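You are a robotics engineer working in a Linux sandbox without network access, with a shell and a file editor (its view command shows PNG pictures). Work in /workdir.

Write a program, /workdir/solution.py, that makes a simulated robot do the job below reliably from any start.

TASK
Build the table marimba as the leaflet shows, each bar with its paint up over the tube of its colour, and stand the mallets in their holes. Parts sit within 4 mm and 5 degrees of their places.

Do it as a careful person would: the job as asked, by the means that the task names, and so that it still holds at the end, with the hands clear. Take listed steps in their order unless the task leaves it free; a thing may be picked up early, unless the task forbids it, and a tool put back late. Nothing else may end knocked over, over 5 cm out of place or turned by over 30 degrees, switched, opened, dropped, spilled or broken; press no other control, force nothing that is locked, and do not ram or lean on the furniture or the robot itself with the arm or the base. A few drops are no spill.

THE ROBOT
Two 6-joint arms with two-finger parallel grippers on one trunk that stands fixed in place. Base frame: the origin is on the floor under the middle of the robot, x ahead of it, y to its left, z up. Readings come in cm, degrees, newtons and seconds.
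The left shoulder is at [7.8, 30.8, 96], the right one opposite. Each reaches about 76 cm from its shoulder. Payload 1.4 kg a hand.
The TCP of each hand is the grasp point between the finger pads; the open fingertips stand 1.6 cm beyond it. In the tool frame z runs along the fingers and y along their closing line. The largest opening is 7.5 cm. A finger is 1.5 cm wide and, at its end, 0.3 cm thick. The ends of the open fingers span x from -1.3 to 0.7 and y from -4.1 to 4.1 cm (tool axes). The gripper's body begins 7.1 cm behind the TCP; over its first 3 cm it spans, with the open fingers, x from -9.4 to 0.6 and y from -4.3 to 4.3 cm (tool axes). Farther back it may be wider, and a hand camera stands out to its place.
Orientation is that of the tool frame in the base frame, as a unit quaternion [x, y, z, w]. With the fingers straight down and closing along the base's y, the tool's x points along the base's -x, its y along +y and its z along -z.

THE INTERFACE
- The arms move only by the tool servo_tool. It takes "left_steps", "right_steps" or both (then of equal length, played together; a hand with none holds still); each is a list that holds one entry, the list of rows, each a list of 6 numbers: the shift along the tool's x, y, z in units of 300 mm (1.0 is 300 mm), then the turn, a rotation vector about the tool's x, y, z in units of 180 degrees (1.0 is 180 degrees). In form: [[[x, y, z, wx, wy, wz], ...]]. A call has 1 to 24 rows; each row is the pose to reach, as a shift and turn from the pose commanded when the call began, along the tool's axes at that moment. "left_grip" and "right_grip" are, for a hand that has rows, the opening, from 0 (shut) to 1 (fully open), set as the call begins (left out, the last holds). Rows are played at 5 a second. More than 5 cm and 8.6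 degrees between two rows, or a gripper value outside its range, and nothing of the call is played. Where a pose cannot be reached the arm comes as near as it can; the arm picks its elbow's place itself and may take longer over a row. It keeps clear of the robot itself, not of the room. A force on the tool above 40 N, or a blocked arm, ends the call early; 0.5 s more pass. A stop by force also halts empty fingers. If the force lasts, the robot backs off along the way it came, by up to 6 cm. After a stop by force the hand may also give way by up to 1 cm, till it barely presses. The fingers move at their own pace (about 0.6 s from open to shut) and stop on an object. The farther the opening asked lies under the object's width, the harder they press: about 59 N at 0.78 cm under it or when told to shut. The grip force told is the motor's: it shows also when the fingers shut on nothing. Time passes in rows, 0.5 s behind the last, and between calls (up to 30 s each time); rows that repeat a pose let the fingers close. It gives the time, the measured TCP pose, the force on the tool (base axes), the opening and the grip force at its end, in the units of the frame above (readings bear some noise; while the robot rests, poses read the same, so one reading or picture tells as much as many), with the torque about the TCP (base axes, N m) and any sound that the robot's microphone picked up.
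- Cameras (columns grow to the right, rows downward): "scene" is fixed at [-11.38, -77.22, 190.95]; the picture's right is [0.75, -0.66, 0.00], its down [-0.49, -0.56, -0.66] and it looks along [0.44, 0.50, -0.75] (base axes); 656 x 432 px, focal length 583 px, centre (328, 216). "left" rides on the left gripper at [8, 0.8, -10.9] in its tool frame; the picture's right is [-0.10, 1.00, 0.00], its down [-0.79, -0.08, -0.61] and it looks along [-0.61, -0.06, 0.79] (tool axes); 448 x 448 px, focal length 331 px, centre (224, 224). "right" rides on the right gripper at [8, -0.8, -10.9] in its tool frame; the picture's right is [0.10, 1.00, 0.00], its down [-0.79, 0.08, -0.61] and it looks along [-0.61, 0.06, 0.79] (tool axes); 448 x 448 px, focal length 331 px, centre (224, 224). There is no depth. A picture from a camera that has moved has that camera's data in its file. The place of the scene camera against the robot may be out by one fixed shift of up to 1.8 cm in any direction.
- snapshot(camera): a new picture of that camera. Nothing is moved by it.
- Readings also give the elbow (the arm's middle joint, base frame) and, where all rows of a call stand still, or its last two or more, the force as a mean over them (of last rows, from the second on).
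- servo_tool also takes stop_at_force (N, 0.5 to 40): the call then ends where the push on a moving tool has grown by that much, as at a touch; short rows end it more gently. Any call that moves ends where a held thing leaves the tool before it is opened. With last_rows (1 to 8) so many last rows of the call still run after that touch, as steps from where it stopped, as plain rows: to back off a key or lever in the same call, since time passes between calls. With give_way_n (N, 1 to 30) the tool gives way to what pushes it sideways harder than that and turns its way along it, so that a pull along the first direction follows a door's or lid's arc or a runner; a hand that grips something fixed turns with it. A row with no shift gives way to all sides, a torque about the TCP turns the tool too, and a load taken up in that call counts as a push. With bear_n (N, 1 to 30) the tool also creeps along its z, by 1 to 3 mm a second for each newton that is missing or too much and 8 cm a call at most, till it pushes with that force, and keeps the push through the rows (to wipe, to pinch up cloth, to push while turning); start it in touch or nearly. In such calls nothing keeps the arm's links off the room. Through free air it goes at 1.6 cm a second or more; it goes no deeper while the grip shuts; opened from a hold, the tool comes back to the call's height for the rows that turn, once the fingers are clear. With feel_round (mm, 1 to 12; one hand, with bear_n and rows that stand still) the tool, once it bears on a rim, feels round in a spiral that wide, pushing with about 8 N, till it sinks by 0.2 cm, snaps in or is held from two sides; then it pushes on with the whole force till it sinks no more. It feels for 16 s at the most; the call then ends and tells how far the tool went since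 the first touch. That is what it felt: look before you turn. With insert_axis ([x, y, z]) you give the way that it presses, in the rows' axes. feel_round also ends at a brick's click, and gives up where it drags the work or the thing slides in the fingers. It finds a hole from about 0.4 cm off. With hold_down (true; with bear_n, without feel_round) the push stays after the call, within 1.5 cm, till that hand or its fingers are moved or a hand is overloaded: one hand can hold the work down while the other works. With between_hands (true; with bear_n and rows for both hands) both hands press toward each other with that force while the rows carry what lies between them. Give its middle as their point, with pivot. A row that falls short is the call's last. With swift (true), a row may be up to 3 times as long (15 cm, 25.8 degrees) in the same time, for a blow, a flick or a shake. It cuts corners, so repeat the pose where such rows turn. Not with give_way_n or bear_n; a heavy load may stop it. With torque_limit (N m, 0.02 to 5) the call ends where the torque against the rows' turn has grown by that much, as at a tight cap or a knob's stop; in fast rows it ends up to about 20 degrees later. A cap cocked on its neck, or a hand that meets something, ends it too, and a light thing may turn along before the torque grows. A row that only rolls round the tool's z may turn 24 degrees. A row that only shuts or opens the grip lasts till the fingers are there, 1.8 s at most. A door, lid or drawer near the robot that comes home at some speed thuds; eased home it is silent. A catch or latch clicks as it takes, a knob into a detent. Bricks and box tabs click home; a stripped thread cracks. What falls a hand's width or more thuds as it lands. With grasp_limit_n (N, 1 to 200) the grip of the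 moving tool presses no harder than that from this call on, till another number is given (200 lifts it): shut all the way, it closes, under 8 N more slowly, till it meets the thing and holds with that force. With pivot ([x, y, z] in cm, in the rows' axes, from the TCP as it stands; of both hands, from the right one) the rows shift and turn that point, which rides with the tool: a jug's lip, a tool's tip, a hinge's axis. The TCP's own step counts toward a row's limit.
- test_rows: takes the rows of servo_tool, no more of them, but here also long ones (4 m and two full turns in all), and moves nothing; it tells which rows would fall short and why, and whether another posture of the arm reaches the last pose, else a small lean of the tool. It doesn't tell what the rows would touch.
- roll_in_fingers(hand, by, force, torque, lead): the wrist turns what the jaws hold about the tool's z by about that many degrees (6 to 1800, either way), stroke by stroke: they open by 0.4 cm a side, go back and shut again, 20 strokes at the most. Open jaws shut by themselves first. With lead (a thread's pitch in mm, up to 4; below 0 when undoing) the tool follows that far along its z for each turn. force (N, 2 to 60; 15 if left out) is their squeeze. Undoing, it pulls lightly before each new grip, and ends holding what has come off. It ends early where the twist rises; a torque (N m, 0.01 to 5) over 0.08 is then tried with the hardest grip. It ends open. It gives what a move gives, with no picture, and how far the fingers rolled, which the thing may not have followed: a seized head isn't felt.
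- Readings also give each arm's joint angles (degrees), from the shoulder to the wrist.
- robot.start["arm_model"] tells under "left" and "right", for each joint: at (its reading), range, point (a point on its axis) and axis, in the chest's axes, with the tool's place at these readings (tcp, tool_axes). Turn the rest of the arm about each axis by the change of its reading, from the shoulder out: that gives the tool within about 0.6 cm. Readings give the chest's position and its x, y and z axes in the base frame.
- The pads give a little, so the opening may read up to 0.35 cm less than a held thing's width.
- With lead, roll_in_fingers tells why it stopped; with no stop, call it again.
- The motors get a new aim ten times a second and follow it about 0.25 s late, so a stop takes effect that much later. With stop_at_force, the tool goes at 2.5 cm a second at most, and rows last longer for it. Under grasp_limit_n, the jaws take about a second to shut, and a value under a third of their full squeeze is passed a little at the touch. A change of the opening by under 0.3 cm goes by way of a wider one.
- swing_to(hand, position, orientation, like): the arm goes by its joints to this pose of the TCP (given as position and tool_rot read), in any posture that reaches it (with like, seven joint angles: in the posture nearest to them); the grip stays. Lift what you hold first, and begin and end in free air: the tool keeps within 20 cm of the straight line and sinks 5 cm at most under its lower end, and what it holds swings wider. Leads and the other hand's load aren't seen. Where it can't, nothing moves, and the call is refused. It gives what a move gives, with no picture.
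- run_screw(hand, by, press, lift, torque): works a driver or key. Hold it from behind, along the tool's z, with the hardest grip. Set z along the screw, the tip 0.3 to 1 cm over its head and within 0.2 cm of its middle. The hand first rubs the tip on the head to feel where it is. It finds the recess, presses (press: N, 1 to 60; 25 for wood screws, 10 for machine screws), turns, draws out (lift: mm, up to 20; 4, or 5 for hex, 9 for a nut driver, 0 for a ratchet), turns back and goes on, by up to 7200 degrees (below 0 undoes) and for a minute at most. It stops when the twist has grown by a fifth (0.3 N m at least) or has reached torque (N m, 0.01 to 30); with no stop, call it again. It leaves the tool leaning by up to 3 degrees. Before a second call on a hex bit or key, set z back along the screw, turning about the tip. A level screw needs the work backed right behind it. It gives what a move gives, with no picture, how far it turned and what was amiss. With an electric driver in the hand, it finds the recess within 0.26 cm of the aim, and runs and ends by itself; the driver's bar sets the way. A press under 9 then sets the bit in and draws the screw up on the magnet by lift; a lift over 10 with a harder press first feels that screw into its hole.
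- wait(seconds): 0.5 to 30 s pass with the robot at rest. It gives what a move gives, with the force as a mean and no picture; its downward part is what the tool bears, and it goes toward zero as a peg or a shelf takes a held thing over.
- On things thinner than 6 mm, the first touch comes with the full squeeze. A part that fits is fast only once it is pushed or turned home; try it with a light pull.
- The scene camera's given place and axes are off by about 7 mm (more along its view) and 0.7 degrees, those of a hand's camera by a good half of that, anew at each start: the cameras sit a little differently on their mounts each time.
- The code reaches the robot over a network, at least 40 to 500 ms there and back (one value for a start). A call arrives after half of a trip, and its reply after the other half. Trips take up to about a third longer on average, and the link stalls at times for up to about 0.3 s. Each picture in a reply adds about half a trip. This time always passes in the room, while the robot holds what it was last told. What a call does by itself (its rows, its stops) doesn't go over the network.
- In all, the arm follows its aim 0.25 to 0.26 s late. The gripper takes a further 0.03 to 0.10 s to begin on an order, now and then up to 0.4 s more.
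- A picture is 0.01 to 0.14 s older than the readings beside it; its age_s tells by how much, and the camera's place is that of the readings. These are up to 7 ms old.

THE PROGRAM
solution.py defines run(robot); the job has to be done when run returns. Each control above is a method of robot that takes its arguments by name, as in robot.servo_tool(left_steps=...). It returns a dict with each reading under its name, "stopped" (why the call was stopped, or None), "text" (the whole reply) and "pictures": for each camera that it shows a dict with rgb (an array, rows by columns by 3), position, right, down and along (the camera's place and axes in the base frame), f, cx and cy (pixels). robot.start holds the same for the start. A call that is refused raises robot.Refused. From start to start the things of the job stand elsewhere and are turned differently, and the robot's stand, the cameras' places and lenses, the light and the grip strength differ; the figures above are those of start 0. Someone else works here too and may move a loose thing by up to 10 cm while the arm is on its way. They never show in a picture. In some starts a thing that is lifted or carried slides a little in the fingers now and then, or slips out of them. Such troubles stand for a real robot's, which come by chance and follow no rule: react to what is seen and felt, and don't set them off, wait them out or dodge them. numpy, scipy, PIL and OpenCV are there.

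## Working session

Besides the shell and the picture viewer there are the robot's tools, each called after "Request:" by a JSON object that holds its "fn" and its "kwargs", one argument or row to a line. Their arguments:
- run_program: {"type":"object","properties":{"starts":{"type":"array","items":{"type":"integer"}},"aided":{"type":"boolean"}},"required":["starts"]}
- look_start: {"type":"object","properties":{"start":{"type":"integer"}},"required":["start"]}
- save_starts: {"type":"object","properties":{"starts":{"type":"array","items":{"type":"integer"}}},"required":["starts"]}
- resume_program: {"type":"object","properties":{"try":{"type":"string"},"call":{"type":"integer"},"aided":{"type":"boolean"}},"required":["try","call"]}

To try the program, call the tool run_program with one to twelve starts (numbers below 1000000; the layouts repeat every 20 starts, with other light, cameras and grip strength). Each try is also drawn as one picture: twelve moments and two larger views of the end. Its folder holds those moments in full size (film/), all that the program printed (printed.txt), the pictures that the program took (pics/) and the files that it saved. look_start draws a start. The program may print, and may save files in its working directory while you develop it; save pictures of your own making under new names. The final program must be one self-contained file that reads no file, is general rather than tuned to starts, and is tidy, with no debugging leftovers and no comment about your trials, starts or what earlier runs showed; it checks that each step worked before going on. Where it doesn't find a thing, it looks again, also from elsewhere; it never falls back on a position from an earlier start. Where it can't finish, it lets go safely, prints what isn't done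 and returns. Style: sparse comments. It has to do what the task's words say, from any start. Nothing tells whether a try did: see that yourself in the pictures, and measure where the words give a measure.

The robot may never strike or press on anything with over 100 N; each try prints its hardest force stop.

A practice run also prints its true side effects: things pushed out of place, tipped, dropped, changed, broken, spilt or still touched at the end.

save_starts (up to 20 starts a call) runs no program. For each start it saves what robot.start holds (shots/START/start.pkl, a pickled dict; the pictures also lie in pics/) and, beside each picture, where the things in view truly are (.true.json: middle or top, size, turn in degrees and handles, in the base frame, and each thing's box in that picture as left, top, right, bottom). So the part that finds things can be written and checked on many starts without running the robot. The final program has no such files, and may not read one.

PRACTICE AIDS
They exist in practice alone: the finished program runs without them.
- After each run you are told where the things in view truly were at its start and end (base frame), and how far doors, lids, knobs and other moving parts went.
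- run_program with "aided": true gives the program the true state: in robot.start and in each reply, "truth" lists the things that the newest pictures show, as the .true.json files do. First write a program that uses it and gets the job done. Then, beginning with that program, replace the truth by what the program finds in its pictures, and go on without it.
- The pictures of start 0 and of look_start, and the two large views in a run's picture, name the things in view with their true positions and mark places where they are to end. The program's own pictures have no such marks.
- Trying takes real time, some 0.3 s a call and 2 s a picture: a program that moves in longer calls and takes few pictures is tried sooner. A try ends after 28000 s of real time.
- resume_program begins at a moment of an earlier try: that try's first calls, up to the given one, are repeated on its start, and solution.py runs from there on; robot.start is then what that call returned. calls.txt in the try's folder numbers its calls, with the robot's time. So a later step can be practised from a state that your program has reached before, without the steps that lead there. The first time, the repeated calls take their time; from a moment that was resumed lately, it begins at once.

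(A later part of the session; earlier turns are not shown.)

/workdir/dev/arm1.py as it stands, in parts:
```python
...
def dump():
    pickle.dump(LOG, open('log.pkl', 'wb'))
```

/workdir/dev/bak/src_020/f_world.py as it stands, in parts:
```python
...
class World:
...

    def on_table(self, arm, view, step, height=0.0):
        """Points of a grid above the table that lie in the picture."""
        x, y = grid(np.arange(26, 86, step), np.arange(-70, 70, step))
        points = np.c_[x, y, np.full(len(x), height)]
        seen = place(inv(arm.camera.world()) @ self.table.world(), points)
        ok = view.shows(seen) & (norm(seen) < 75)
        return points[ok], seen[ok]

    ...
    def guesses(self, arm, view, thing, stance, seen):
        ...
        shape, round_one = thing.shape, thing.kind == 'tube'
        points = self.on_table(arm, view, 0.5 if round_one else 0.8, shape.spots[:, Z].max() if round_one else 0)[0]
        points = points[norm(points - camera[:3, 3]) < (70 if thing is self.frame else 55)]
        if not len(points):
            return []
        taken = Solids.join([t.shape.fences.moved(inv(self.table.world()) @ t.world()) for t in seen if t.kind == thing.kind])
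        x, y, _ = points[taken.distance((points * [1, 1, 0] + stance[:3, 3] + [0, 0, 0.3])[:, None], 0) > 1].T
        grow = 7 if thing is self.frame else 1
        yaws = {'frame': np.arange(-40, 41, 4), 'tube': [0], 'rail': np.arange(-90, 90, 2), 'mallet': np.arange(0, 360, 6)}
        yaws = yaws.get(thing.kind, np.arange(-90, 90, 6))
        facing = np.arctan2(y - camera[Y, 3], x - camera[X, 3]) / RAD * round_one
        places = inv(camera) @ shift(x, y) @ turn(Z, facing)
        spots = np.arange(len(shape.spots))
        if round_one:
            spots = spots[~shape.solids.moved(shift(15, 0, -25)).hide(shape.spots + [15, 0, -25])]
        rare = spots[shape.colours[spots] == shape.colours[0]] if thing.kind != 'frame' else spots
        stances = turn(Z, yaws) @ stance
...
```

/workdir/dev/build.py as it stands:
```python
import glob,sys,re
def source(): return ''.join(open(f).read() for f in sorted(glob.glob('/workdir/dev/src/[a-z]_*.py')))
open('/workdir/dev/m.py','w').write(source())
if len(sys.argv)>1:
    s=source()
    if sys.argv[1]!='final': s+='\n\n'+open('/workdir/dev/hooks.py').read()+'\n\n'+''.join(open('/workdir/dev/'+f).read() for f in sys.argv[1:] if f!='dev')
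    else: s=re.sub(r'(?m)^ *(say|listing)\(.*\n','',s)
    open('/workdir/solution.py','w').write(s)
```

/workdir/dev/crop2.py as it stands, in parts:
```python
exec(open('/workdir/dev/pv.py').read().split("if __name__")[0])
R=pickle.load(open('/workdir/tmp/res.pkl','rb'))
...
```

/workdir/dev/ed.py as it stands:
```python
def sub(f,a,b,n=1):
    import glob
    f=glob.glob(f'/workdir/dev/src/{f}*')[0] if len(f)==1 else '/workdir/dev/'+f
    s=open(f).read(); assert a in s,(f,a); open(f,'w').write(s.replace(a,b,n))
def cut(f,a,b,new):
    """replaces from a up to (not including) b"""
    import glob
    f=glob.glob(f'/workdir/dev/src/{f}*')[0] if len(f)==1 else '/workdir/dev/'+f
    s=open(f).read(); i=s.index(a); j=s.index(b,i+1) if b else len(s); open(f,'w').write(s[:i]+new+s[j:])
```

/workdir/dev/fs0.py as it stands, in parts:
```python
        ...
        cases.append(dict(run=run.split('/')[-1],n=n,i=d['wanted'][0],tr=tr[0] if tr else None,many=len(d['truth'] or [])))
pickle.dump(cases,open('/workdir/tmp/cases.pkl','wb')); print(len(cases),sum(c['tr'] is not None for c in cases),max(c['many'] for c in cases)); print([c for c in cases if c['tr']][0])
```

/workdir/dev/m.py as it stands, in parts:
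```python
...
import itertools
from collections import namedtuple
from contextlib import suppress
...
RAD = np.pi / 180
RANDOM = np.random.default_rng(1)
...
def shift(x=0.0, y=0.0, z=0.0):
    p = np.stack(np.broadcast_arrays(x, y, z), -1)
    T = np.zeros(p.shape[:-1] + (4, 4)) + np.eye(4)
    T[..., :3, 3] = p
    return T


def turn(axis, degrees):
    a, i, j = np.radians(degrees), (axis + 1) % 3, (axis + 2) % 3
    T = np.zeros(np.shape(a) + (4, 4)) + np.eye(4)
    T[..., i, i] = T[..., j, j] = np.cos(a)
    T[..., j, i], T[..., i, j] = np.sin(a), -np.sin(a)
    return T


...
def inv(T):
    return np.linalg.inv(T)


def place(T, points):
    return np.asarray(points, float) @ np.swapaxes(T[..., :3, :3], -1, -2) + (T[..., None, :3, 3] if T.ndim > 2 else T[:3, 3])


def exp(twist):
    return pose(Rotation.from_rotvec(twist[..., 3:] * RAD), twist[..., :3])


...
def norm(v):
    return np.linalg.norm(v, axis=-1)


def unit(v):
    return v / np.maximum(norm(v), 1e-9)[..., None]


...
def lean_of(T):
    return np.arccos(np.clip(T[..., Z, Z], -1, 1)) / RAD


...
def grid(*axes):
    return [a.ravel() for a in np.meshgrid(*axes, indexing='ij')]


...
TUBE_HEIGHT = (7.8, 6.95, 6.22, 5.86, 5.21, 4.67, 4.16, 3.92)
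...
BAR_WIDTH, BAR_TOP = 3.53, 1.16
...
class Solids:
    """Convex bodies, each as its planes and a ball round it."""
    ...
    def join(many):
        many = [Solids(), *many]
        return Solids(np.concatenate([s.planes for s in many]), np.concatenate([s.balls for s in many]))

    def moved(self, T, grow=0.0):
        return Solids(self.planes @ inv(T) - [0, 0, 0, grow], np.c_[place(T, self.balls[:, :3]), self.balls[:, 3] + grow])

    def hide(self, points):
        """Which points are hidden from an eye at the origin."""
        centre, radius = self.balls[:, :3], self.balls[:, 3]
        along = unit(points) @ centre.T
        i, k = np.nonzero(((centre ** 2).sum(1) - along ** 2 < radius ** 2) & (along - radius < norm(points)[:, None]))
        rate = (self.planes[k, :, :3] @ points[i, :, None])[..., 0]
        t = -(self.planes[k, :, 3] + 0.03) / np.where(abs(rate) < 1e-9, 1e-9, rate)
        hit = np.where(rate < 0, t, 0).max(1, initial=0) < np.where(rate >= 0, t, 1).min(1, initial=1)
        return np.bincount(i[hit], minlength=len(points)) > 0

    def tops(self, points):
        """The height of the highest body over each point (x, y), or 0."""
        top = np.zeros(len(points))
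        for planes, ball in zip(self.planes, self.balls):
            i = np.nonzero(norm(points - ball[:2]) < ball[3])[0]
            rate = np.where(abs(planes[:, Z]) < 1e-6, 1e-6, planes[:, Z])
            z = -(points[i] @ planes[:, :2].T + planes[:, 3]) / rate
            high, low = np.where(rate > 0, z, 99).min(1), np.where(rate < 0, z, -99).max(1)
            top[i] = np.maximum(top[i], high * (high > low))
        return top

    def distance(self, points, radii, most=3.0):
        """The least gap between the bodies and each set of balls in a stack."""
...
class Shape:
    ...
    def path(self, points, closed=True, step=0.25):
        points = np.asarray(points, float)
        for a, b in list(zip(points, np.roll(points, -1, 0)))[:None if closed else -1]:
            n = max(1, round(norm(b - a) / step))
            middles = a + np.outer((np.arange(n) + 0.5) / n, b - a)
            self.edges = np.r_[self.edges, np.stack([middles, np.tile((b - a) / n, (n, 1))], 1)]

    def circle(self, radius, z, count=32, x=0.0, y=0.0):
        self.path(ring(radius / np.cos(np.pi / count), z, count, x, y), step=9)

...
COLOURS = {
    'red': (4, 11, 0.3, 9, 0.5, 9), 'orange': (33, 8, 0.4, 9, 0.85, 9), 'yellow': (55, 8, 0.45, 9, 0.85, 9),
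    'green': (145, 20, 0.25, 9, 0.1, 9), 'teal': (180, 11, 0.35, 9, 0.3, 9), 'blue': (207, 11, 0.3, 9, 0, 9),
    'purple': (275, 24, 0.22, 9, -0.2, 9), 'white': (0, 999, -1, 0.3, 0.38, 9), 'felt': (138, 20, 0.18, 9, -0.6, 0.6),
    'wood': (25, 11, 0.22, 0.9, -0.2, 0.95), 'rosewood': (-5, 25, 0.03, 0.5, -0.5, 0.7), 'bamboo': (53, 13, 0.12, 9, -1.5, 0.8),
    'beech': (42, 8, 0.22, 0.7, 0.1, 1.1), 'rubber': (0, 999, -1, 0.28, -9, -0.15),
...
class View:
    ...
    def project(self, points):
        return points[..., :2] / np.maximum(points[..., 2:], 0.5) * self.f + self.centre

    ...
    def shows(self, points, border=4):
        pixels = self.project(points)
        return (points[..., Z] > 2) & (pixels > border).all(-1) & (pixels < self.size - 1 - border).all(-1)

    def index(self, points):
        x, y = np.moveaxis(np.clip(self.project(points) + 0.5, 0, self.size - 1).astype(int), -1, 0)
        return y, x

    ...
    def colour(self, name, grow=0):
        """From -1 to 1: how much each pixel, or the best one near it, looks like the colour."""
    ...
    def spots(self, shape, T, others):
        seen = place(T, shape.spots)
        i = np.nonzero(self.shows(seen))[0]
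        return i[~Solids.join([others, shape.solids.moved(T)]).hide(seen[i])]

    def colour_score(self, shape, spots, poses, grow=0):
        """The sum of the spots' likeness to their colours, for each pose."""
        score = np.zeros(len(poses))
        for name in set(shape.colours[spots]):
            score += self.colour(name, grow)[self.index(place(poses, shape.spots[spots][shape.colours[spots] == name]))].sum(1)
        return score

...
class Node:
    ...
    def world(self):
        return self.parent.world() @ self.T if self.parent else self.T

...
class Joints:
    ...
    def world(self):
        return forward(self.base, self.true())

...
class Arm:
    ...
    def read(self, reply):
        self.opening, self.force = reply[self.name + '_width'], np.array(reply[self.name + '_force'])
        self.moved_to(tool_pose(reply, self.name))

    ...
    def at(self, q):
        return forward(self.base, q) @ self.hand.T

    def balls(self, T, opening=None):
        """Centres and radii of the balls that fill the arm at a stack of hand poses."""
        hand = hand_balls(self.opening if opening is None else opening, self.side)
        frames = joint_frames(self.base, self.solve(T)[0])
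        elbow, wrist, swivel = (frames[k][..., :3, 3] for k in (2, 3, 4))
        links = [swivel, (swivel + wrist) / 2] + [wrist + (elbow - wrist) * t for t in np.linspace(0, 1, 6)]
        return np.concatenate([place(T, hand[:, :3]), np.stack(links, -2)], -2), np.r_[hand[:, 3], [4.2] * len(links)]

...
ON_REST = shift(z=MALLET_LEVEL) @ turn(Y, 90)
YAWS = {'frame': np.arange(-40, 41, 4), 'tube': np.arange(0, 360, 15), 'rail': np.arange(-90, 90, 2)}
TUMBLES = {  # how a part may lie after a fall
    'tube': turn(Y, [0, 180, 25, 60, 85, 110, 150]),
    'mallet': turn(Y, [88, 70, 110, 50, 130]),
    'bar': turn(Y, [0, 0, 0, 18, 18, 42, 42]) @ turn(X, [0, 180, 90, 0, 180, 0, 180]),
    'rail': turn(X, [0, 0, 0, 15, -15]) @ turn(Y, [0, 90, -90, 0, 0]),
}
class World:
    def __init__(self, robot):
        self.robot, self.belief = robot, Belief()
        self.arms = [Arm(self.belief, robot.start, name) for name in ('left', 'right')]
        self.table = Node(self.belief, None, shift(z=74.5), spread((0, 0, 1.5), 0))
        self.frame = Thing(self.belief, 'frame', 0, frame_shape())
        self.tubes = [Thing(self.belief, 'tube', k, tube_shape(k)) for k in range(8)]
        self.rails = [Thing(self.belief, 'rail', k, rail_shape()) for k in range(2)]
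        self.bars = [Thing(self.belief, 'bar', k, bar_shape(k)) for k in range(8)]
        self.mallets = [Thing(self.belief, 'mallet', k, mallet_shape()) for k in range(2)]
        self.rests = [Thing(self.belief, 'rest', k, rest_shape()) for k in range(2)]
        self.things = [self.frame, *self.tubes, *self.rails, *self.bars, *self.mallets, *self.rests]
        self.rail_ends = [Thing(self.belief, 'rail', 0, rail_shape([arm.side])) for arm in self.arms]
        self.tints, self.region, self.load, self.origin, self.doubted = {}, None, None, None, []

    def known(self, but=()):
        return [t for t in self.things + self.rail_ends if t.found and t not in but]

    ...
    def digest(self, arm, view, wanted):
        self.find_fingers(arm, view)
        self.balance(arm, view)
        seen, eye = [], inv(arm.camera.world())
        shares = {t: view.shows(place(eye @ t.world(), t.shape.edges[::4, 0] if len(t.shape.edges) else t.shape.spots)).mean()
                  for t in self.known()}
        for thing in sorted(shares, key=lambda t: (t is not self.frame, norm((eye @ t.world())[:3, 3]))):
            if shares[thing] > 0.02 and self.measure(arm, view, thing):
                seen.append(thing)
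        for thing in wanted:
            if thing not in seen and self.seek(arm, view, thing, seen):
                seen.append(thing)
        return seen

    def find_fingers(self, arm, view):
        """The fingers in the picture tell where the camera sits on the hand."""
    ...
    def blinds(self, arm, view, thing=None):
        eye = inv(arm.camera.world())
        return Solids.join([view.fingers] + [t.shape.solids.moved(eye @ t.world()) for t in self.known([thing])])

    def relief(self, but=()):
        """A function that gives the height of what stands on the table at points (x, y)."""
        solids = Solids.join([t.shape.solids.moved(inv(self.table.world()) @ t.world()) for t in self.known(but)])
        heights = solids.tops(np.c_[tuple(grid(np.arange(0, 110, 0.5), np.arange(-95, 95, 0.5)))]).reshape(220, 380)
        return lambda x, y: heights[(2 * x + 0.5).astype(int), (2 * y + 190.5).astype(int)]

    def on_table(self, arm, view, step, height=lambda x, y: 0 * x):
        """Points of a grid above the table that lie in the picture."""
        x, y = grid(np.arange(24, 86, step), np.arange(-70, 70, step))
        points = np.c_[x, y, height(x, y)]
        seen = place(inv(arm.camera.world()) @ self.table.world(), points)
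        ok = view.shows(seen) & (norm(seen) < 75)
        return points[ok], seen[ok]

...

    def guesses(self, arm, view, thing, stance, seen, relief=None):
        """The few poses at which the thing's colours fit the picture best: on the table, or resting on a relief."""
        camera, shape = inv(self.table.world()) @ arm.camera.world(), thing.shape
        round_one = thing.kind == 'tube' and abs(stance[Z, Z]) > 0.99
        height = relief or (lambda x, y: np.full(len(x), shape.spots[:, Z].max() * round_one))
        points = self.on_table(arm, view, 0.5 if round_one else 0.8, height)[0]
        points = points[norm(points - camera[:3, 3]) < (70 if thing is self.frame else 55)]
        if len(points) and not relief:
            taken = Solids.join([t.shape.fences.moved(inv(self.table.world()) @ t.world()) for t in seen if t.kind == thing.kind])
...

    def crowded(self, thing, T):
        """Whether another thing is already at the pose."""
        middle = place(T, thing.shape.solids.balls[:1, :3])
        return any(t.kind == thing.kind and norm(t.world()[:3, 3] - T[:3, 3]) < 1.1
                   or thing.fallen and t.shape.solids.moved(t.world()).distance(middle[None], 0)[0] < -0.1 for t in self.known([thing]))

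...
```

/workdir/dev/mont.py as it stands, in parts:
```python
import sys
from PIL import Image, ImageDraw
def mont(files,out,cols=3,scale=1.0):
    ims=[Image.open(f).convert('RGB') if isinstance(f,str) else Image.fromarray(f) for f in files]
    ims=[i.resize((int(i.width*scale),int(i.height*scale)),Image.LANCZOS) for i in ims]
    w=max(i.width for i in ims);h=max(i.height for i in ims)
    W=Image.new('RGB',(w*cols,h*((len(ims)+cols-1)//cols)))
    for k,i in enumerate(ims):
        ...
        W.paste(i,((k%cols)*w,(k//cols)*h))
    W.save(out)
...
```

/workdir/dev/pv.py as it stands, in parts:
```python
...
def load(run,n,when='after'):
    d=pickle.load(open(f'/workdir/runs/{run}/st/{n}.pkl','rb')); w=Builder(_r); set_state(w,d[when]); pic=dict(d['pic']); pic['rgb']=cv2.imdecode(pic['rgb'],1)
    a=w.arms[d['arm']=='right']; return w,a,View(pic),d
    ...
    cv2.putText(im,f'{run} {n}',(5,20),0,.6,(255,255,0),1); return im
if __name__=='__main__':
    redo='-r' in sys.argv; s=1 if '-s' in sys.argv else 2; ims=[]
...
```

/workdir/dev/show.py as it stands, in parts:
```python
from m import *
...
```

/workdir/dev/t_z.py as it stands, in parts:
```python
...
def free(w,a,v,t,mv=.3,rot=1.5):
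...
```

View /workdir/tmp/a.png

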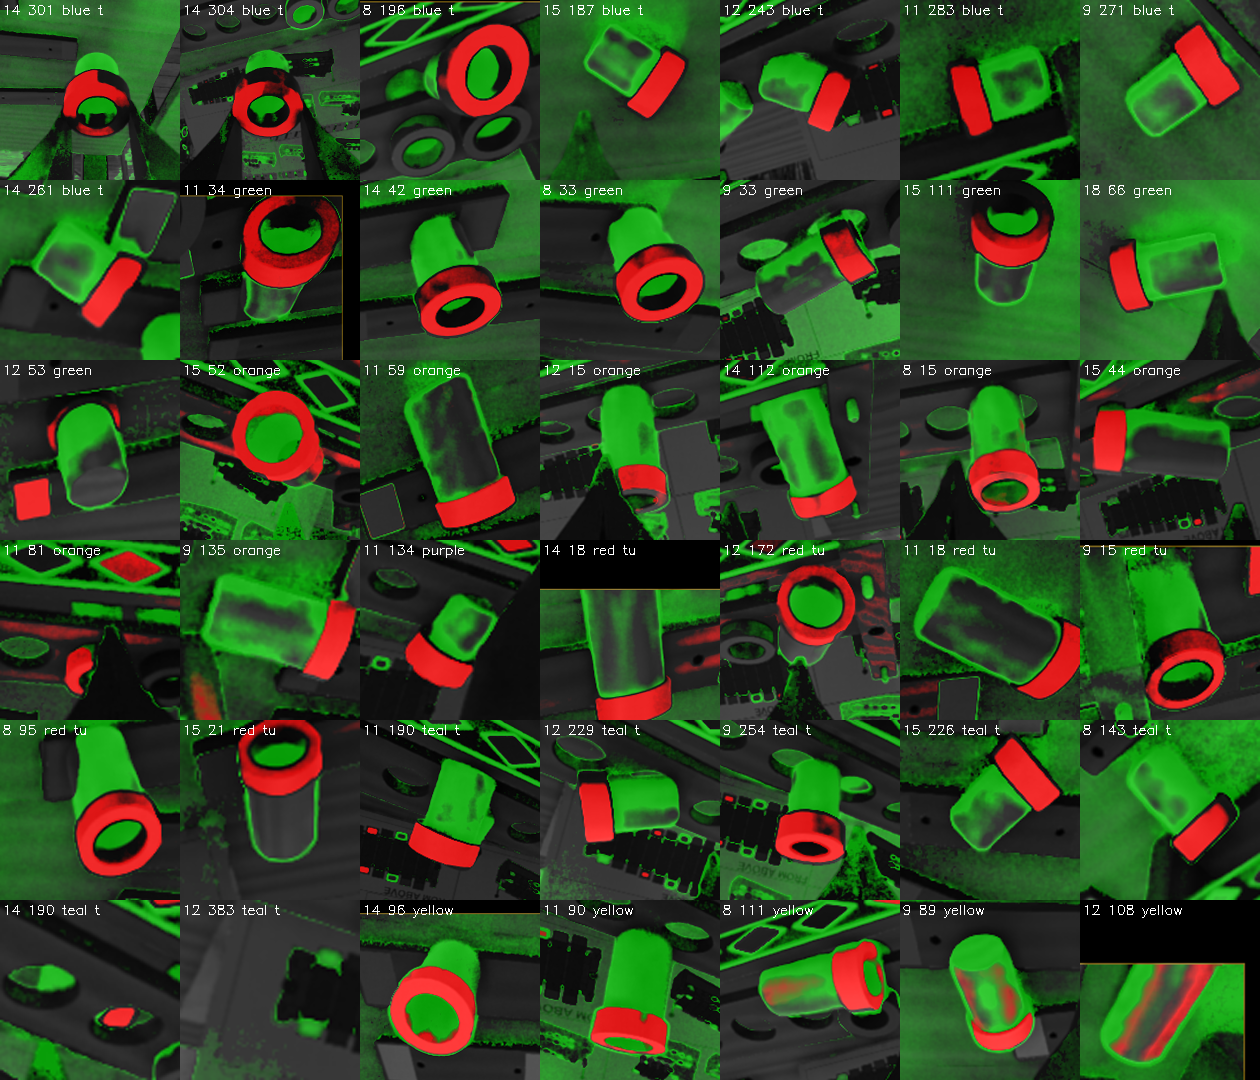

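```bash
cd /workdir/dev; cat > cs3.py <<'EOF'
exec(open('/workdir/dev/pv.py').read().split("if __name__")[0])
import os,collections
def run1(run):
    S=collections.defaultdict(list); N=len(os.listdir(f'/workdir/runs/{run}/st'))
    for n in range(2,N,7):
        w,a,v,d=load(run,n); v.tint=w.tints[a.name]; a.fingers_seen=99; w.find_fingers(a,v); v.colour('red'); H=np.dstack(v.maps['hue']); eye=inv(a.camera.world())
        for i in d['seen']:
            t=(w.things+w.rail_ends)[i]
            if t.match<.62 or norm((eye@t.world())[:3,3])>40: continue
            T=eye@t.world(); k=v.spots(t.shape,T,w.blinds(a,v,t)); p=place(T,t.shape.spots[k])
            pl=t.shape.solids.planes; dd=np.einsum('sfk,nk->nsf',pl,np.c_[t.shape.spots[k],np.ones(len(k))]); s=abs(dd.max(2)).argmin(1); nn=pl[s,dd[np.arange(len(k)),s].argmax(1),:3]
            fac=-(unit(p)*(nn@T[:3,:3].T)).sum(1)
            for j,kk in enumerate(k):
                if fac[j]>.45:
                    c=t.shape.colours[kk]; tag=c+' '+t.kind+(' side' if abs(nn[j,2])<.5 else '')
                    S[tag].append(H[v.index(p[j])])
        pts,seen=w.on_table(a,v,6); seen=seen[(pts[:,X]>38)&(pts[:,X]<74)&(abs(pts[:,Y])<48)]; seen=seen[~w.blinds(a,v).hide(seen)]
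        S['table']+=list(H[v.index(seen)])
    return S
from multiprocessing import Pool
A=collections.defaultdict(list)
for S in Pool(2).map(run1,[os.path.basename(r) for r in glob.glob('/workdir/runs/02[13]_*')]):
    for k in S: A[k]+=S[k]
pickle.dump(dict(A),open('/workdir/tmp/cols.pkl','wb'))
for k in sorted(A):
    x=np.array(A[k]); m=COLOURS.get(k.split()[0],(50,))[0]; x[:,0]=(x[:,0]-m+180)%360-180+m
    print(f'{k:22}{len(x):6}',' | '.join(' '.join(f%q for q in np.percentile(x[:,i],[3,15,50,85,97])) for i,f in enumerate(('%4.0f','%5.2f','%5.2f'))))
EOF
time python cs3.py
```

```text
bamboo tube              371  -64   27   48   91  214 |  0.11  0.23  0.49  0.89  1.08 | -0.86 -0.54 -0.11  0.47  0.77
bamboo tube side        1516   33   43   48   53   57 |  0.26  0.38  0.51  0.65  0.73 | -0.55 -0.19  0.21  0.67  0.94
beech mallet side        523   36   39   41   44   60 |  0.10  0.28  0.36  0.42  0.51 | -1.24 -0.06  0.62  0.79  0.87
beech rest               253   36   38   40   42   43 |  0.27  0.30  0.34  0.39  0.43 |  0.20  0.36  0.62  0.81  0.88
blue bar                 297  206  209  211  212  213 |  0.43  0.54  0.59  0.72  0.83 |  0.50  0.73  0.92  1.05  1.14
blue frame side          169  193  197  202  206  209 |  0.42  0.54  0.70  0.93  1.12 | -0.15  0.19  0.46  0.78  0.93
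blue tube                367  206  210  211  213  218 |  0.42  0.52  0.61  0.68  0.73 |  0.04  0.59  0.91  1.10  1.22
blue tube side           193   61  193  210  224  253 |  0.09  0.21  0.40  0.60  0.71 | -1.19 -0.67 -0.16  0.47  0.90
felt rail                931   54  131  140  146  151 |  0.26  0.32  0.35  0.37  0.44 | -0.42  0.01  0.19  0.31  0.40
green bar                215  141  148  153  157  162 |  0.27  0.34  0.45  0.52  0.56 |  0.04  0.50  0.62  0.80  0.86
green frame side         112  118  124  135  144  148 |  0.45  0.53  0.61  0.74  0.80 | -0.09  0.08  0.29  0.45  0.60
green tube               289   83  126  152  160  168 |  0.22  0.33  0.42  0.46  0.51 | -0.59  0.07  0.49  0.72  0.82
green tube side          250   58   85  115  132  147 |  0.29  0.35  0.42  0.49  0.53 | -0.55 -0.35 -0.13  0.08  0.42
orange bar               248   24   27   29   31   35 |  0.46  0.57  0.67  0.79  0.96 |  0.74  0.99  1.25  1.42  1.49
orange frame side        112   36   37   39   42   44 |  0.92  1.02  1.16  1.33  1.46 |  0.93  1.23  1.38  1.58  1.75
orange tube              550   21   25   28   32   36 |  0.40  0.50  0.61  0.78  0.91 |  0.22  0.97  1.19  1.38  1.59
orange tube side         276   21   32   36   39   40 |  0.47  0.80  1.04  1.19  1.25 |  0.11  0.52  1.01  1.28  1.41
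purple bar               290  257  264  268  273  277 |  0.32  0.36  0.44  0.51  0.56 |  0.41  0.61  0.79  0.90  0.96
purple frame side        156  274  278  287  296  308 |  0.26  0.35  0.43  0.48  0.50 | -0.25 -0.12  0.17  0.32  0.41
purple tube              339  258  262  266  275  283 |  0.28  0.37  0.40  0.43  0.52 |  0.11  0.36  0.74  0.85  0.96
purple tube side         172  245  272  289  315  395 |  0.10  0.22  0.34  0.43  0.50 | -0.75 -0.54 -0.18  0.42  0.76
red bar                  251   -5   -3    1    4    7 |  0.41  0.47  0.64  0.73  0.82 |  0.64  0.82  1.01  1.16  1.29
red frame side           112    7   13   15   20   25 |  0.73  0.79  0.91  1.10  1.24 |  0.55  0.66  0.86  1.07  1.29
red tube                 471  -14   -7   -1    6   16 |  0.32  0.42  0.53  0.74  0.99 |  0.27  0.70  0.92  1.09  1.21
red tube side            227    8   12   17   21   29 |  0.52  0.70  0.88  1.03  1.11 | -0.06  0.21  0.62  0.88  1.08
rosewood bar            2481  -70  -25    1   12   24 |  0.05  0.09  0.19  0.32  0.46 | -0.29 -0.04  0.20  0.42  0.56
rubber mallet            347 -170 -156   43  116  171 |  0.01  0.03  0.06  0.13  0.21 | -1.28 -0.98 -0.63 -0.38 -0.23
table                   6364   35   47   56   73  153 |  0.05  0.07  0.10  0.15  0.24 | -0.38 -0.06  0.16  0.28  0.39
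teal bar                 324  180  181  183  184  185 |  0.65  0.72  0.79  0.88  1.06 |  0.83  1.12  1.30  1.39  1.48
teal frame side          145  170  172  176  179  181 |  0.70  0.80  0.98  1.25  1.39 |  0.54  0.71  0.96  1.26  1.48
teal tube                227   60  180  182  184  185 |  0.26  0.64  0.76  0.82  0.88 | -0.07  0.76  1.25  1.38  1.50
teal tube side           171   53  152  172  181  184 |  0.13  0.38  0.63  0.80  0.98 | -0.65 -0.12  0.35  0.81  1.16
white bar                345   53   66   88  119  154 |  0.03  0.04  0.05  0.08  0.10 |  0.39  0.55  0.71  0.80  0.84
white frame side         146   55   57   64   96  106 |  0.10  0.11  0.18  0.25  0.29 |  0.07  0.14  0.36  0.50  0.57
white tube               582   46   58   77  120  171 |  0.03  0.04  0.07  0.10  0.17 |  0.14  0.37  0.66  0.80  0.85
white tube side          221   36   45   54   80  130 |  0.04  0.08  0.18  0.29  0.36 | -0.35 -0.18  0.03  0.35  0.72
wood frame               254   15   20   25   30   41 |  0.28  0.34  0.47  0.59  0.68 |  0.11  0.27  0.52  0.74  0.84
wood frame side          209   30   32   34   36   39 |  0.43  0.50  0.59  0.67  0.72 | -0.16  0.08  0.35  0.59  0.68
wood rail                994   14   18   23   26   29 |  0.22  0.30  0.39  0.47  0.53 |  0.23  0.43  0.64  0.79  0.90
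yellow bar               301   49   51   53   54   59 |  0.52  0.59  0.69  0.87  1.01 |  0.89  1.15  1.33  1.52  1.67
yellow frame side        117   53   54   55   57   58 |  1.04  1.11  1.26  1.48  1.56 |  1.23  1.29  1.45  1.66  1.86
yellow tube              260   48   51   53   54   55 |  0.30  0.58  0.71  1.05  1.41 | -0.00  0.88  1.30  1.51  1.66
yellow tube side         219   45   51   54   57   62 |  0.43  0.72  1.01  1.23  1.32 | -0.34  0.31  0.95  1.33  1.58
real	0m42.779s
user	1m20.387s
sys	0m1.427s
```

```bash
cd /workdir/dev; cat > e_.py <<'EOF'
from ed import *
sub('c',"'bamboo': (53, 13, 0.12, 9, -1.5, 0.8)","'bamboo': (49, 10, 0.22, 0.9, -1.5, 1.5)")
cut('b','    def hide(self','    def tops(self','''    def free_share(self, points):
        """How much of the way from an eye at the origin to each point is free."""
        centre, radius = self.balls[:, :3], self.balls[:, 3]
        along, share = unit(points) @ centre.T, np.ones(len(points))
        i, k = np.nonzero(((centre ** 2).sum(1) - along ** 2 < radius ** 2) & (along - radius < norm(points)[:, None]))
        rate = (self.planes[k, :, :3] @ points[i, :, None])[..., 0]
        t = -(self.planes[k, :, 3] + 0.03) / np.where(abs(rate) < 1e-9, 1e-9, rate)
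        enter, leave = np.where(rate < 0, t, 0).max(1, initial=0), np.where(rate >= 0, t, 1).min(1, initial=1)
        np.minimum.at(share, i[enter < leave], enter[enter < leave])
        return share

    def hide(self, points):
        return self.free_share(points) < 1

    def normals(self, points):
        """The outward direction at points on the bodies' surface."""
        heights = np.moveaxis(self.planes @ np.c_[points, np.ones(len(points))].T, -1, 0)
        body = abs(heights.max(2)).argmin(1)
        return self.planes[body, heights[np.arange(len(points)), body].argmax(1), :3]

''')
sub('a','from collections import namedtuple','from collections import deque, namedtuple')
sub('f',"""        self.tints, self.region,""","""        self.sights = deque(maxlen=3)  # the last views, each with the table's pose in it
        self.tints, self.region,""")
sub('f',"""                seen.append(thing)
        for thing in wanted:""","""                seen.append(thing)
        self.sights.append((view, inv(arm.camera.world()) @ self.table.world()))
        for thing in wanted:""")
cut('f','    def guesses(self','    def crowded(self','''    def guesses(self, arm, view, thing, seen):
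        """The few poses, set straight on the table, at which the thing's colours fit the picture best."""
        camera, shape = inv(self.table.world()) @ arm.camera.world(), thing.shape
        stance, round_one = ON_REST if thing.kind == 'mallet' else np.eye(4), thing.kind == 'tube'
        points = self.on_table(arm, view, 0.5 if round_one else 0.8, shape.spots[:, Z].max() * round_one)[0]
        points = points[norm(points - camera[:3, 3]) < (70 if thing is self.frame else 55)]
        if len(points):
            taken = Solids.join([t.shape.fences.moved(inv(self.table.world()) @ t.world()) for t in seen if t.kind == thing.kind])
            points = points[taken.distance((points * [1, 1, 0] + stance[:3, 3] + [0, 0, 0.3])[:, None], 0) > 1]
        x, y, _ = points.T
        grow = 7 if thing is self.frame else 1
        places = shift(x, y) @ turn(Z, np.arctan2(y - camera[Y, 3], x - camera[X, 3]) / RAD * round_one)
        found = []
        for T in turn(Z, YAWS.get(thing.kind, np.arange(0, 360, 6))) @ stance:
            far_off = shift(150, 0, -250) @ T
            spots = np.nonzero(~shape.solids.moved(far_off).hide(place(far_off, shape.spots)))[0]
            rare = spots[shape.colours[spots] == shape.colours[spots[:1]]] if thing is not self.frame else spots
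            poses = inv(camera) @ places @ T
            poses = poses[view.colour_score(shape, rare[::max(1, len(rare) // 4)], poses, grow) > 0.5]
            scores = (view.colour_score(shape, spots, poses, grow) + 0.3 * view.colour_score(shape, spots, poses).clip(0)) / max(len(spots), 8)
            found += zip(scores[scores > 0.3], poses[scores > 0.3])
        poses, best = camera @ np.reshape([T for _, T in sorted(found, key=lambda f: -f[0])], (-1, 4, 4)), []
        while len(poses) and len(best) < 3:
            best.append(poses[0])
            poses = poses[norm(poses[:, :2, 3] - poses[0, :2, 3]) > 2]
        return best

    def evidence(self, view, eye, thing):
        """For each of the thing's colours, where a view shows it that no known thing explains; and how deep it sees at each pixel."""
        things = [(t.shape, eye @ inv(self.table.world()) @ t.world()) for t in self.known([thing])]
        solids, charts = Solids.join([shape.solids.moved(T) for shape, T in things]), []
        for name in np.unique(thing.shape.colours):
            explained = np.zeros(view.free.shape, np.uint8)
            points = np.concatenate([place(T, shape.spots[shape.colours == name]) for shape, T in things])
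            for point in points[view.shows(points) & (solids.free_share(points) > 0.97)]:
                cv2.circle(explained, view.project(point).astype(int).tolist(), int(view.f * 1.1 / point[Z]), 1, -1)
            charts.append(np.clip(view.colour(name), -0.7, 1 - 0.9 * explained))
        v, u = grid(*(np.arange(1.5, n, 4) for n in view.free.shape))
        depths = 99 * solids.free_share(99 * view.rays(np.c_[u, v]))
        return np.array(charts), depths.reshape(len(view.free) // 4, -1)

    def tumbled(self, thing):
        """The few poses of any kind at which the thing's colours fit the last views best."""
        shape, relief = thing.shape, self.relief([thing])
        kinds, normals = np.unique(shape.colours, return_inverse=True)[1], shape.solids.normals(shape.spots)
        sights = [(view, eye, *self.evidence(view, eye, thing)) for view, eye in self.sights]

        def doubt(poses):
            x, y, z = np.moveaxis(place(poses, shape.spots[::2]), -1, 0)
            return ((z - relief(x, y)).min(1) - 1.2).clip(0) + (-0.1 - z.min(1)).clip(0)

        def score(poses):
            total = -2 * doubt(poses)
            for view, eye, charts, depths in sights:
                points, outward = place(eye @ poses, shape.spots), normals @ (eye @ poses)[:, :3, :3].swapaxes(1, 2)
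                v, u = view.index(points)
                areas = (-points * outward).sum(-1).clip(0) * 25 ** 2 / norm(points).clip(15) ** 3
                total += (charts[kinds, v, u] * areas * (points[..., Z] < depths[v // 4, u // 4] + 0.5)).sum(1)
            return total

        poses = []
        for (view, eye, charts, _), kind in itertools.product(sights, set(kinds)):
            pixels = np.argwhere(cv2.erode(charts[kind], np.ones((3, 3))) > 0.3)[:, ::-1]
            if len(pixels):
                camera, count = inv(eye), 5000
                rays = view.rays(RANDOM.choice(pixels, count)) @ camera[:3, :3].T
                far = (22 * RANDOM.random(count) ** 1.5 - camera[Z, 3]) / rays[:, Z]
                spots = RANDOM.choice(shape.spots[kinds == kind], count)
                attitudes = turn(Z, RANDOM.uniform(0, 360, count)) @ RANDOM.choice(TUMBLES[thing.kind], count)
                tries = shift(*(camera[:3, 3] + rays * far[:, None]).T) @ attitudes @ shift(*-spots.T)
                poses += list(tries[(far > 8) & (far < 55) & (doubt(tries) < 0.5)])
        poses, middle = np.reshape(poses, (-1, 4, 4)), shift(*shape.solids.balls[0, :3])
        for keep, scale in ((150, 1), (100, 1), (60, 0.8), (40, 0.6), (30, 0.5), (20, 0.4), (12, 0.3), (8, 0.2), (6, 0.2), (4, 0.1)):
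            poses = poses[np.argsort(-score(poses))[:40 * keep]]
            marks = place(poses, shape.spots[[0, -1]]) if thing.kind != 'tube' else place(poses, [[0, 0, 0], [0, 0, 4]])
            best = []
            rest = np.arange(len(poses))
            while len(rest) and len(best) < keep:
                best.append(poses[rest[0]])
                rest = rest[norm(marks[rest] - marks[rest[0]]).max(1) > 1.5]
            best = np.reshape(best, (-1, 4, 4))
            steps = RANDOM.normal(size=(len(best) * (2400 // keep), 6)) * scale * np.repeat([0.7, 40 / shape.solids.balls[0, 3]], 3)
            poses = np.r_[best, np.repeat(best, 2400 // keep, 0) @ middle @ exp(steps) @ inv(middle)] if len(best) else best
        self.scores = score(best)
        return best

    def candidates(self, arm, view, thing, seen):
        """Where the thing may be: each time what it is on, its pose there, and the doubt about its place and attitude."""
        if thing.fallen:
            return [(self.table, T, 0.5, 8) for T in self.tumbled(thing)]
        return [(self.table, T, (3, 3, 0.03), (0.2, 0.2, 10)) for T in self.guesses(arm, view, thing, seen)]

''')
sub('f',"def on_table(self, arm, view, step, height=lambda x, y: 0 * x):","def on_table(self, arm, view, step, height=0.0):")
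sub('f',"np.c_[x, y, height(x, y)]","np.c_[x, y, np.full(len(x), height)]")
sub('f',"'tube': np.arange(0, 360, 15)","'tube': [0]")
sub('f',"heights[(2 * x + 0.5).astype(int), (2 * y + 190.5).astype(int)]","heights[(2 * x + 0.5).astype(int).clip(0, 219), (2 * y + 190.5).astype(int).clip(0, 379)]")
EOF
python e_.py; python build.py; cat > fs2.py <<'EOF'
"""fs2.py: multi-view coarse search on the logged cases"""
exec(open('/workdir/dev/pv.py').read().split("if __name__")[0])
cases=pickle.load(open('/workdir/tmp/cases.pkl','rb'))
def mid(t,T): return place(T,[0,0,(TUBE_HEIGHT[t.number] if t.kind=='tube' else BAR_TOP)/2])
def prepared(c,views=3):
    w,a,v,d=load(c['run'],c['n'],'before'); t=w.things[c['i']]; old=[]
    for n in range(c['n']-1,c['n']-views,-1):
        w2,a2,v2,d2=load(c['run'],n)
        if not w2.things[c['i']].fallen or any(x.held for x in w2.arms): break
        a2.fingers_seen=99; w2.find_fingers(a2,v2); v2.tint=w2.tints[a2.name]; old.append((v2,inv(a2.camera.world())@w2.table.world()))
    w.sights.extend(old[::-1]); return w,a,v,t
def one(c):
    w,a,v,t=prepared(c); seen=w.digest(a,v,[]); t0=time.time(); P=w.table.world()@w.tumbled(t)
    r=dict(c,name=t.name,dt=time.time()-t0,scores=w.scores,P=P)
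    if c['tr']:
        p=place(inv(a.camera.world()),c['tr']['centre']); r.update(dist=norm(p),free=bool(v.shows(p) and v.free[v.index(p)]),hid=bool(Solids.join([x.shape.solids.moved(inv(a.camera.world())@x.world()) for x in w.known([t])]).free_share(p[None])[0]<.9))
        r['views']=sum(bool(vv.shows(place(e@inv(w.table.world()),c['tr']['centre']))) for vv,e in w.sights)
        r['errs']=[(norm(mid(t,T)-c['tr']['centre']),lean_of(T)-c['tr']['tilt']) for T in P]
    return r
if __name__=='__main__':
    from multiprocessing import Pool
    R=Pool(2).map(one,[c for c in cases if c['tr']]); pickle.dump(R,open('/workdir/tmp/res2.pkl','wb'))
    for kind in('tube','bar'):
        V=[r for r in R if r['free'] and not r['hid'] and kind in r['name']]
        ok=lambda e:e[0]<1.3 and abs(e[1])<22
        print(kind,'visible',len(V),'top1',sum(bool(r['errs']) and ok(r['errs'][0]) for r in V),'any',sum(any(map(ok,r['errs'])) for r in V),'time',np.mean([r['dt'] for r in R]))
        if '-v' in sys.argv:
            for r in V:
                if not(r['errs'] and ok(r['errs'][0])): print(r['run'][9:],r['n'],r['name'],r['tr']['tilt'],'d%.0f v%d'%(r['dist'],r['views']),' '.join('%.1f:(%.1f,%.0f)'%(s,*e) for s,e in zip(r['scores'],r['errs'])))
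EOF
time python fs2.py -v | cut -c1-150 | head -70
```

```text
tube visible 139 top1 49 any 68 time 0.6959656503583703
11 18 red tube 88 d25 v1 9.0:(1.9,22) 8.8:(1.2,10) 8.5:(0.8,-8)
11 34 green tube 81 d18 v1 22.4:(1.9,-29) 21.6:(1.0,-23) 19.9:(1.2,-35) 19.3:(2.7,-35)
11 59 orange tube 70 d23 v1 11.1:(2.3,37) 10.8:(0.5,-23) 10.6:(1.2,-6) 10.3:(3.1,54)
11 81 orange tube 0 d32 v1 5.7:(10.9,122) 5.6:(7.7,31) 5.4:(10.3,140) 5.0:(5.8,47)
11 190 teal tube 43 d20 v1 16.0:(3.3,-13) 13.9:(0.9,-24) 12.6:(2.1,3)
11 283 blue tube 80 d32 v1 5.7:(2.3,6) 5.5:(1.5,-5) 5.4:(0.9,-4)
11 284 blue tube 80 d41 v2 8.7:(1.7,4) 8.5:(0.7,-6) 8.1:(0.8,17)
12 15 orange tube 0 d24 v1 11.3:(5.5,29) 9.1:(5.3,19) 8.8:(4.5,46) 8.3:(3.9,152)
12 32 green tube 180 d36 v1 3.9:(32.0,-97) 3.9:(22.8,-64) 3.3:(22.5,-33) 3.1:(3.2,-73)
12 33 green tube 180 d49 v2 5.2:(21.7,-40) 5.1:(31.2,-72) 4.2:(1.6,-8) 3.9:(2.1,-75)
12 42 green tube 180 d37 v2 5.6:(22.3,-12) 4.7:(34.4,-114) 4.4:(18.5,-78) 4.4:(20.0,-78)
12 48 green tube 180 d59 v1 4.8:(74.9,-37) 4.5:(47.3,-46) 4.4:(46.5,-40) 4.1:(75.6,-54)
12 51 green tube 180 d46 v2 3.1:(37.6,-54) 3.0:(37.7,-113) 2.7:(38.4,-37) 2.6:(34.7,-65)
12 60 green tube 180 d44 v1 4.1:(41.4,-38) 3.9:(36.8,-49) 3.6:(39.6,-69) 3.5:(37.0,-19)
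12 64 green tube 180 d54 v1 3.6:(44.6,-52) 3.1:(46.1,-49) 2.9:(42.0,-35) 2.8:(38.1,-119)
12 65 green tube 180 d36 v2 3.8:(20.7,-51) 3.6:(20.3,-43) 3.6:(0.4,-8) 3.5:(1.0,-33)
12 110 yellow tube 86 d53 v2 5.6:(42.2,56) 5.3:(32.7,46) 5.2:(3.0,42) 5.0:(41.1,50)
12 113 yellow tube 86 d39 v1 5.2:(58.8,76) 4.9:(57.6,77) 4.5:(57.3,78) 4.4:(55.4,64)
12 172 red tube 75 d23 v1 19.3:(2.0,-16) 19.2:(2.5,-31) 18.9:(1.8,-6) 18.6:(2.6,-28)
12 229 teal tube 73 d23 v1 11.5:(3.3,-6) 10.1:(1.9,-0) 10.1:(0.5,-9)
12 236 teal tube 73 d38 v1 8.3:(23.4,60) 8.0:(23.0,68) 8.0:(23.5,42)
12 243 blue tube 61 d26 v1 6.8:(2.9,7) 6.4:(1.2,40) 6.4:(0.7,-4) 6.2:(1.8,-3)
12 351 teal tube 83 d59 v3 11.5:(27.2,21) 10.5:(32.9,36) 9.1:(28.3,28) 9.0:(33.4,62)
12 352 teal tube 83 d52 v3 9.2:(29.8,64) 9.1:(30.5,28) 9.0:(30.5,46) 8.4:(31.3,45)
12 356 teal tube 83 d56 v3 7.5:(31.2,10) 7.2:(30.7,14)
12 365 teal tube 83 d49 v2 3.1:(33.8,13) 3.0:(33.2,17) 2.9:(31.7,9) 2.9:(31.7,17)
12 366 teal tube 83 d57 v3 3.8:(29.8,61) 3.8:(29.8,54) 3.3:(33.7,11) 3.0:(32.5,29)
12 371 teal tube 83 d59 v2 6.0:(46.4,97) 5.5:(46.6,74) 5.4:(46.0,66) 5.4:(47.2,51)
12 376 teal tube 83 d49 v3 3.3:(31.6,54) 3.3:(31.3,71) 3.0:(29.9,58) 2.8:(29.6,12)
12 381 teal tube 83 d53 v3 3.0:(53.7,52) 3.0:(54.3,57) 2.9:(53.7,72) 2.8:(53.8,69)
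12 383 teal tube 83 d48 v2 8.9:(32.1,48) 7.7:(31.0,36) 7.4:(33.0,74) 7.2:(31.8,35)
12 384 teal tube 83 d52 v2 8.8:(31.0,54) 8.3:(31.1,59) 8.2:(31.8,63) 7.8:(30.0,55)
12 385 teal tube 83 d57 v3 8.0:(29.4,5) 7.8:(29.4,26) 7.8:(29.4,67) 7.6:(31.0,53)
14 18 red tube 73 d22 v1 11.5:(3.1,50) 10.4:(3.2,96) 9.9:(2.0,50) 9.4:(2.5,75)
14 19 red tube 73 d34 v2 13.4:(1.3,42) 12.3:(1.9,52) 12.2:(0.5,-20) 12.0:(1.5,-5)
14 42 green tube 0 d21 v1 16.3:(1.4,5) 14.5:(0.3,10) 13.8:(1.1,38) 13.7:(1.7,14)
14 58 green tube 0 d53 v1 4.3:(73.4,118) 4.2:(74.3,68) 4.2:(74.3,88) 4.1:(73.4,116)
14 96 yellow tube 0 d20 v1 25.8:(1.6,20) 25.1:(2.0,35) 24.2:(1.2,3) 23.9:(1.2,29)
14 112 orange tube 54 d24 v1 9.8:(6.0,98) 8.6:(4.4,50) 8.5:(2.0,42) 8.4:(4.5,103)
14 113 orange tube 54 d34 v2 13.3:(3.5,-11) 12.5:(4.2,-17) 11.7:(0.3,6) 11.7:(4.7,-3)
14 274 blue tube 3 d15 v1 16.5:(17.1,23) 16.5:(18.5,80) 16.4:(16.5,17) 15.7:(15.3,23)
14 275 blue tube 3 d15 v2 18.6:(15.3,42) 18.4:(14.4,45) 18.0:(16.1,45) 18.0:(18.1,18)
14 280 blue tube 13 d14 v1 11.5:(8.2,8) 11.2:(9.3,18) 11.1:(8.0,20) 9.7:(10.2,4)
14 281 blue tube 7 d15 v1 11.8:(19.2,18) 10.9:(19.9,29) 10.2:(20.3,13)
14 282 blue tube 11 d15 v1 11.9:(32.9,13) 11.1:(33.7,15) 9.9:(35.1,5)
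14 283 blue tube 3 d15 v2 9.3:(9.3,22) 9.0:(30.7,17) 8.9:(9.8,9) 8.6:(31.7,18)
14 290 blue tube 18 d15 v1 9.0:(14.2,43) 9.0:(14.5,13)
14 291 blue tube 18 d15 v1 9.1:(30.2,11) 9.0:(30.1,45) 8.9:(14.3,11)
14 292 blue tube 0 d15 v2 9.1:(35.6,64) 8.9:(37.1,31) 8.8:(19.5,32) 8.6:(37.2,57)
14 293 blue tube 4 d15 v1 8.9:(28.5,27) 8.6:(28.3,26) 8.5:(28.5,51)
14 294 blue tube 18 d14 v2 7.7:(16.9,-4) 7.5:(28.3,-7) 7.5:(16.4,-7) 7.4:(26.9,-5)
14 295 blue tube 16 d15 v1 7.7:(29.9,-5) 7.5:(29.5,5) 7.4:(16.7,66)
14 301 blue tube 13 d14 v1 4.7:(26.2,-6) 4.5:(27.1,2) 4.5:(26.6,5) 4.4:(25.8,6)
14 302 blue tube 5 d15 v1 5.2:(23.6,9) 5.2:(23.8,13)
14 303 blue tube 6 d15 v1 7.6:(17.1,10) 7.4:(17.0,9)
14 304 blue tube 28 d14 v2 7.7:(27.2,-8) 7.3:(26.4,-7)
14 305 blue tube 9 d15 v1 7.6:(59.1,7) 7.4:(58.0,7)
15 21 red tube 85 d41 v1 5.5:(4.5,-25) 5.4:(4.6,-35) 5.3:(2.6,-12) 5.3:(5.0,-16)
15 44 orange tube 90 d28 v1 8.1:(6.3,32) 7.4:(3.8,-0) 7.3:(3.8,21) 7.2:(9.8,61)
15 52 orange tube 74 d21 v1 30.1:(3.1,-16) 29.2:(2.8,-7) 29.1:(2.9,-4) 28.4:(3.2,-24)
15 54 orange tube 74 d36 v3 37.0:(1.7,-4) 36.7:(1.3,-14)
15 78 green tube 85 d36 v1 2.5:(3.4,-17) 2.4:(7.5,-56) 2.3:(5.7,-43) 2.2:(2.6,-6)
15 79 green tube 85 d44 v2 2.9:(3.0,-9) 2.7:(2.0,-8) 2.7:(4.9,-46) 2.7:(3.0,-20)
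15 80 green tube 85 d40 v3 3.7:(1.6,-9) 3.5:(1.8,10) 3.1:(1.8,8)
15 87 green tube 85 d49 v1 4.9:(38.4,44) 4.6:(41.4,65) 4.6:(42.6,54) 4.5:(42.9,38)
15 88 green tube 85 d36 v2 4.4:(46.0,-12) 3.5:(49.3,83) 3.4:(52.5,90) 3.3:(49.4,4)
15 94 green tube 85 d69 v1 5.2:(67.5,47) 4.7:(67.0,47) 4.4:(68.2,42) 4.4:(68.3,47)
15 97 green tube 85 d41 v2 4.6:(20.3,58) 3.4:(45.0,61) 3.1:(45.3,86) 3.1:(51.3,86)
15 106 green tube 85 d39 v1 3.7:(49.0,44) 3.4:(47.6,44) 3.0:(45.4,13) 3.0:(47.4,69)
real	4m23.583s
user	8m25.173s
sys	0m6.332s
```

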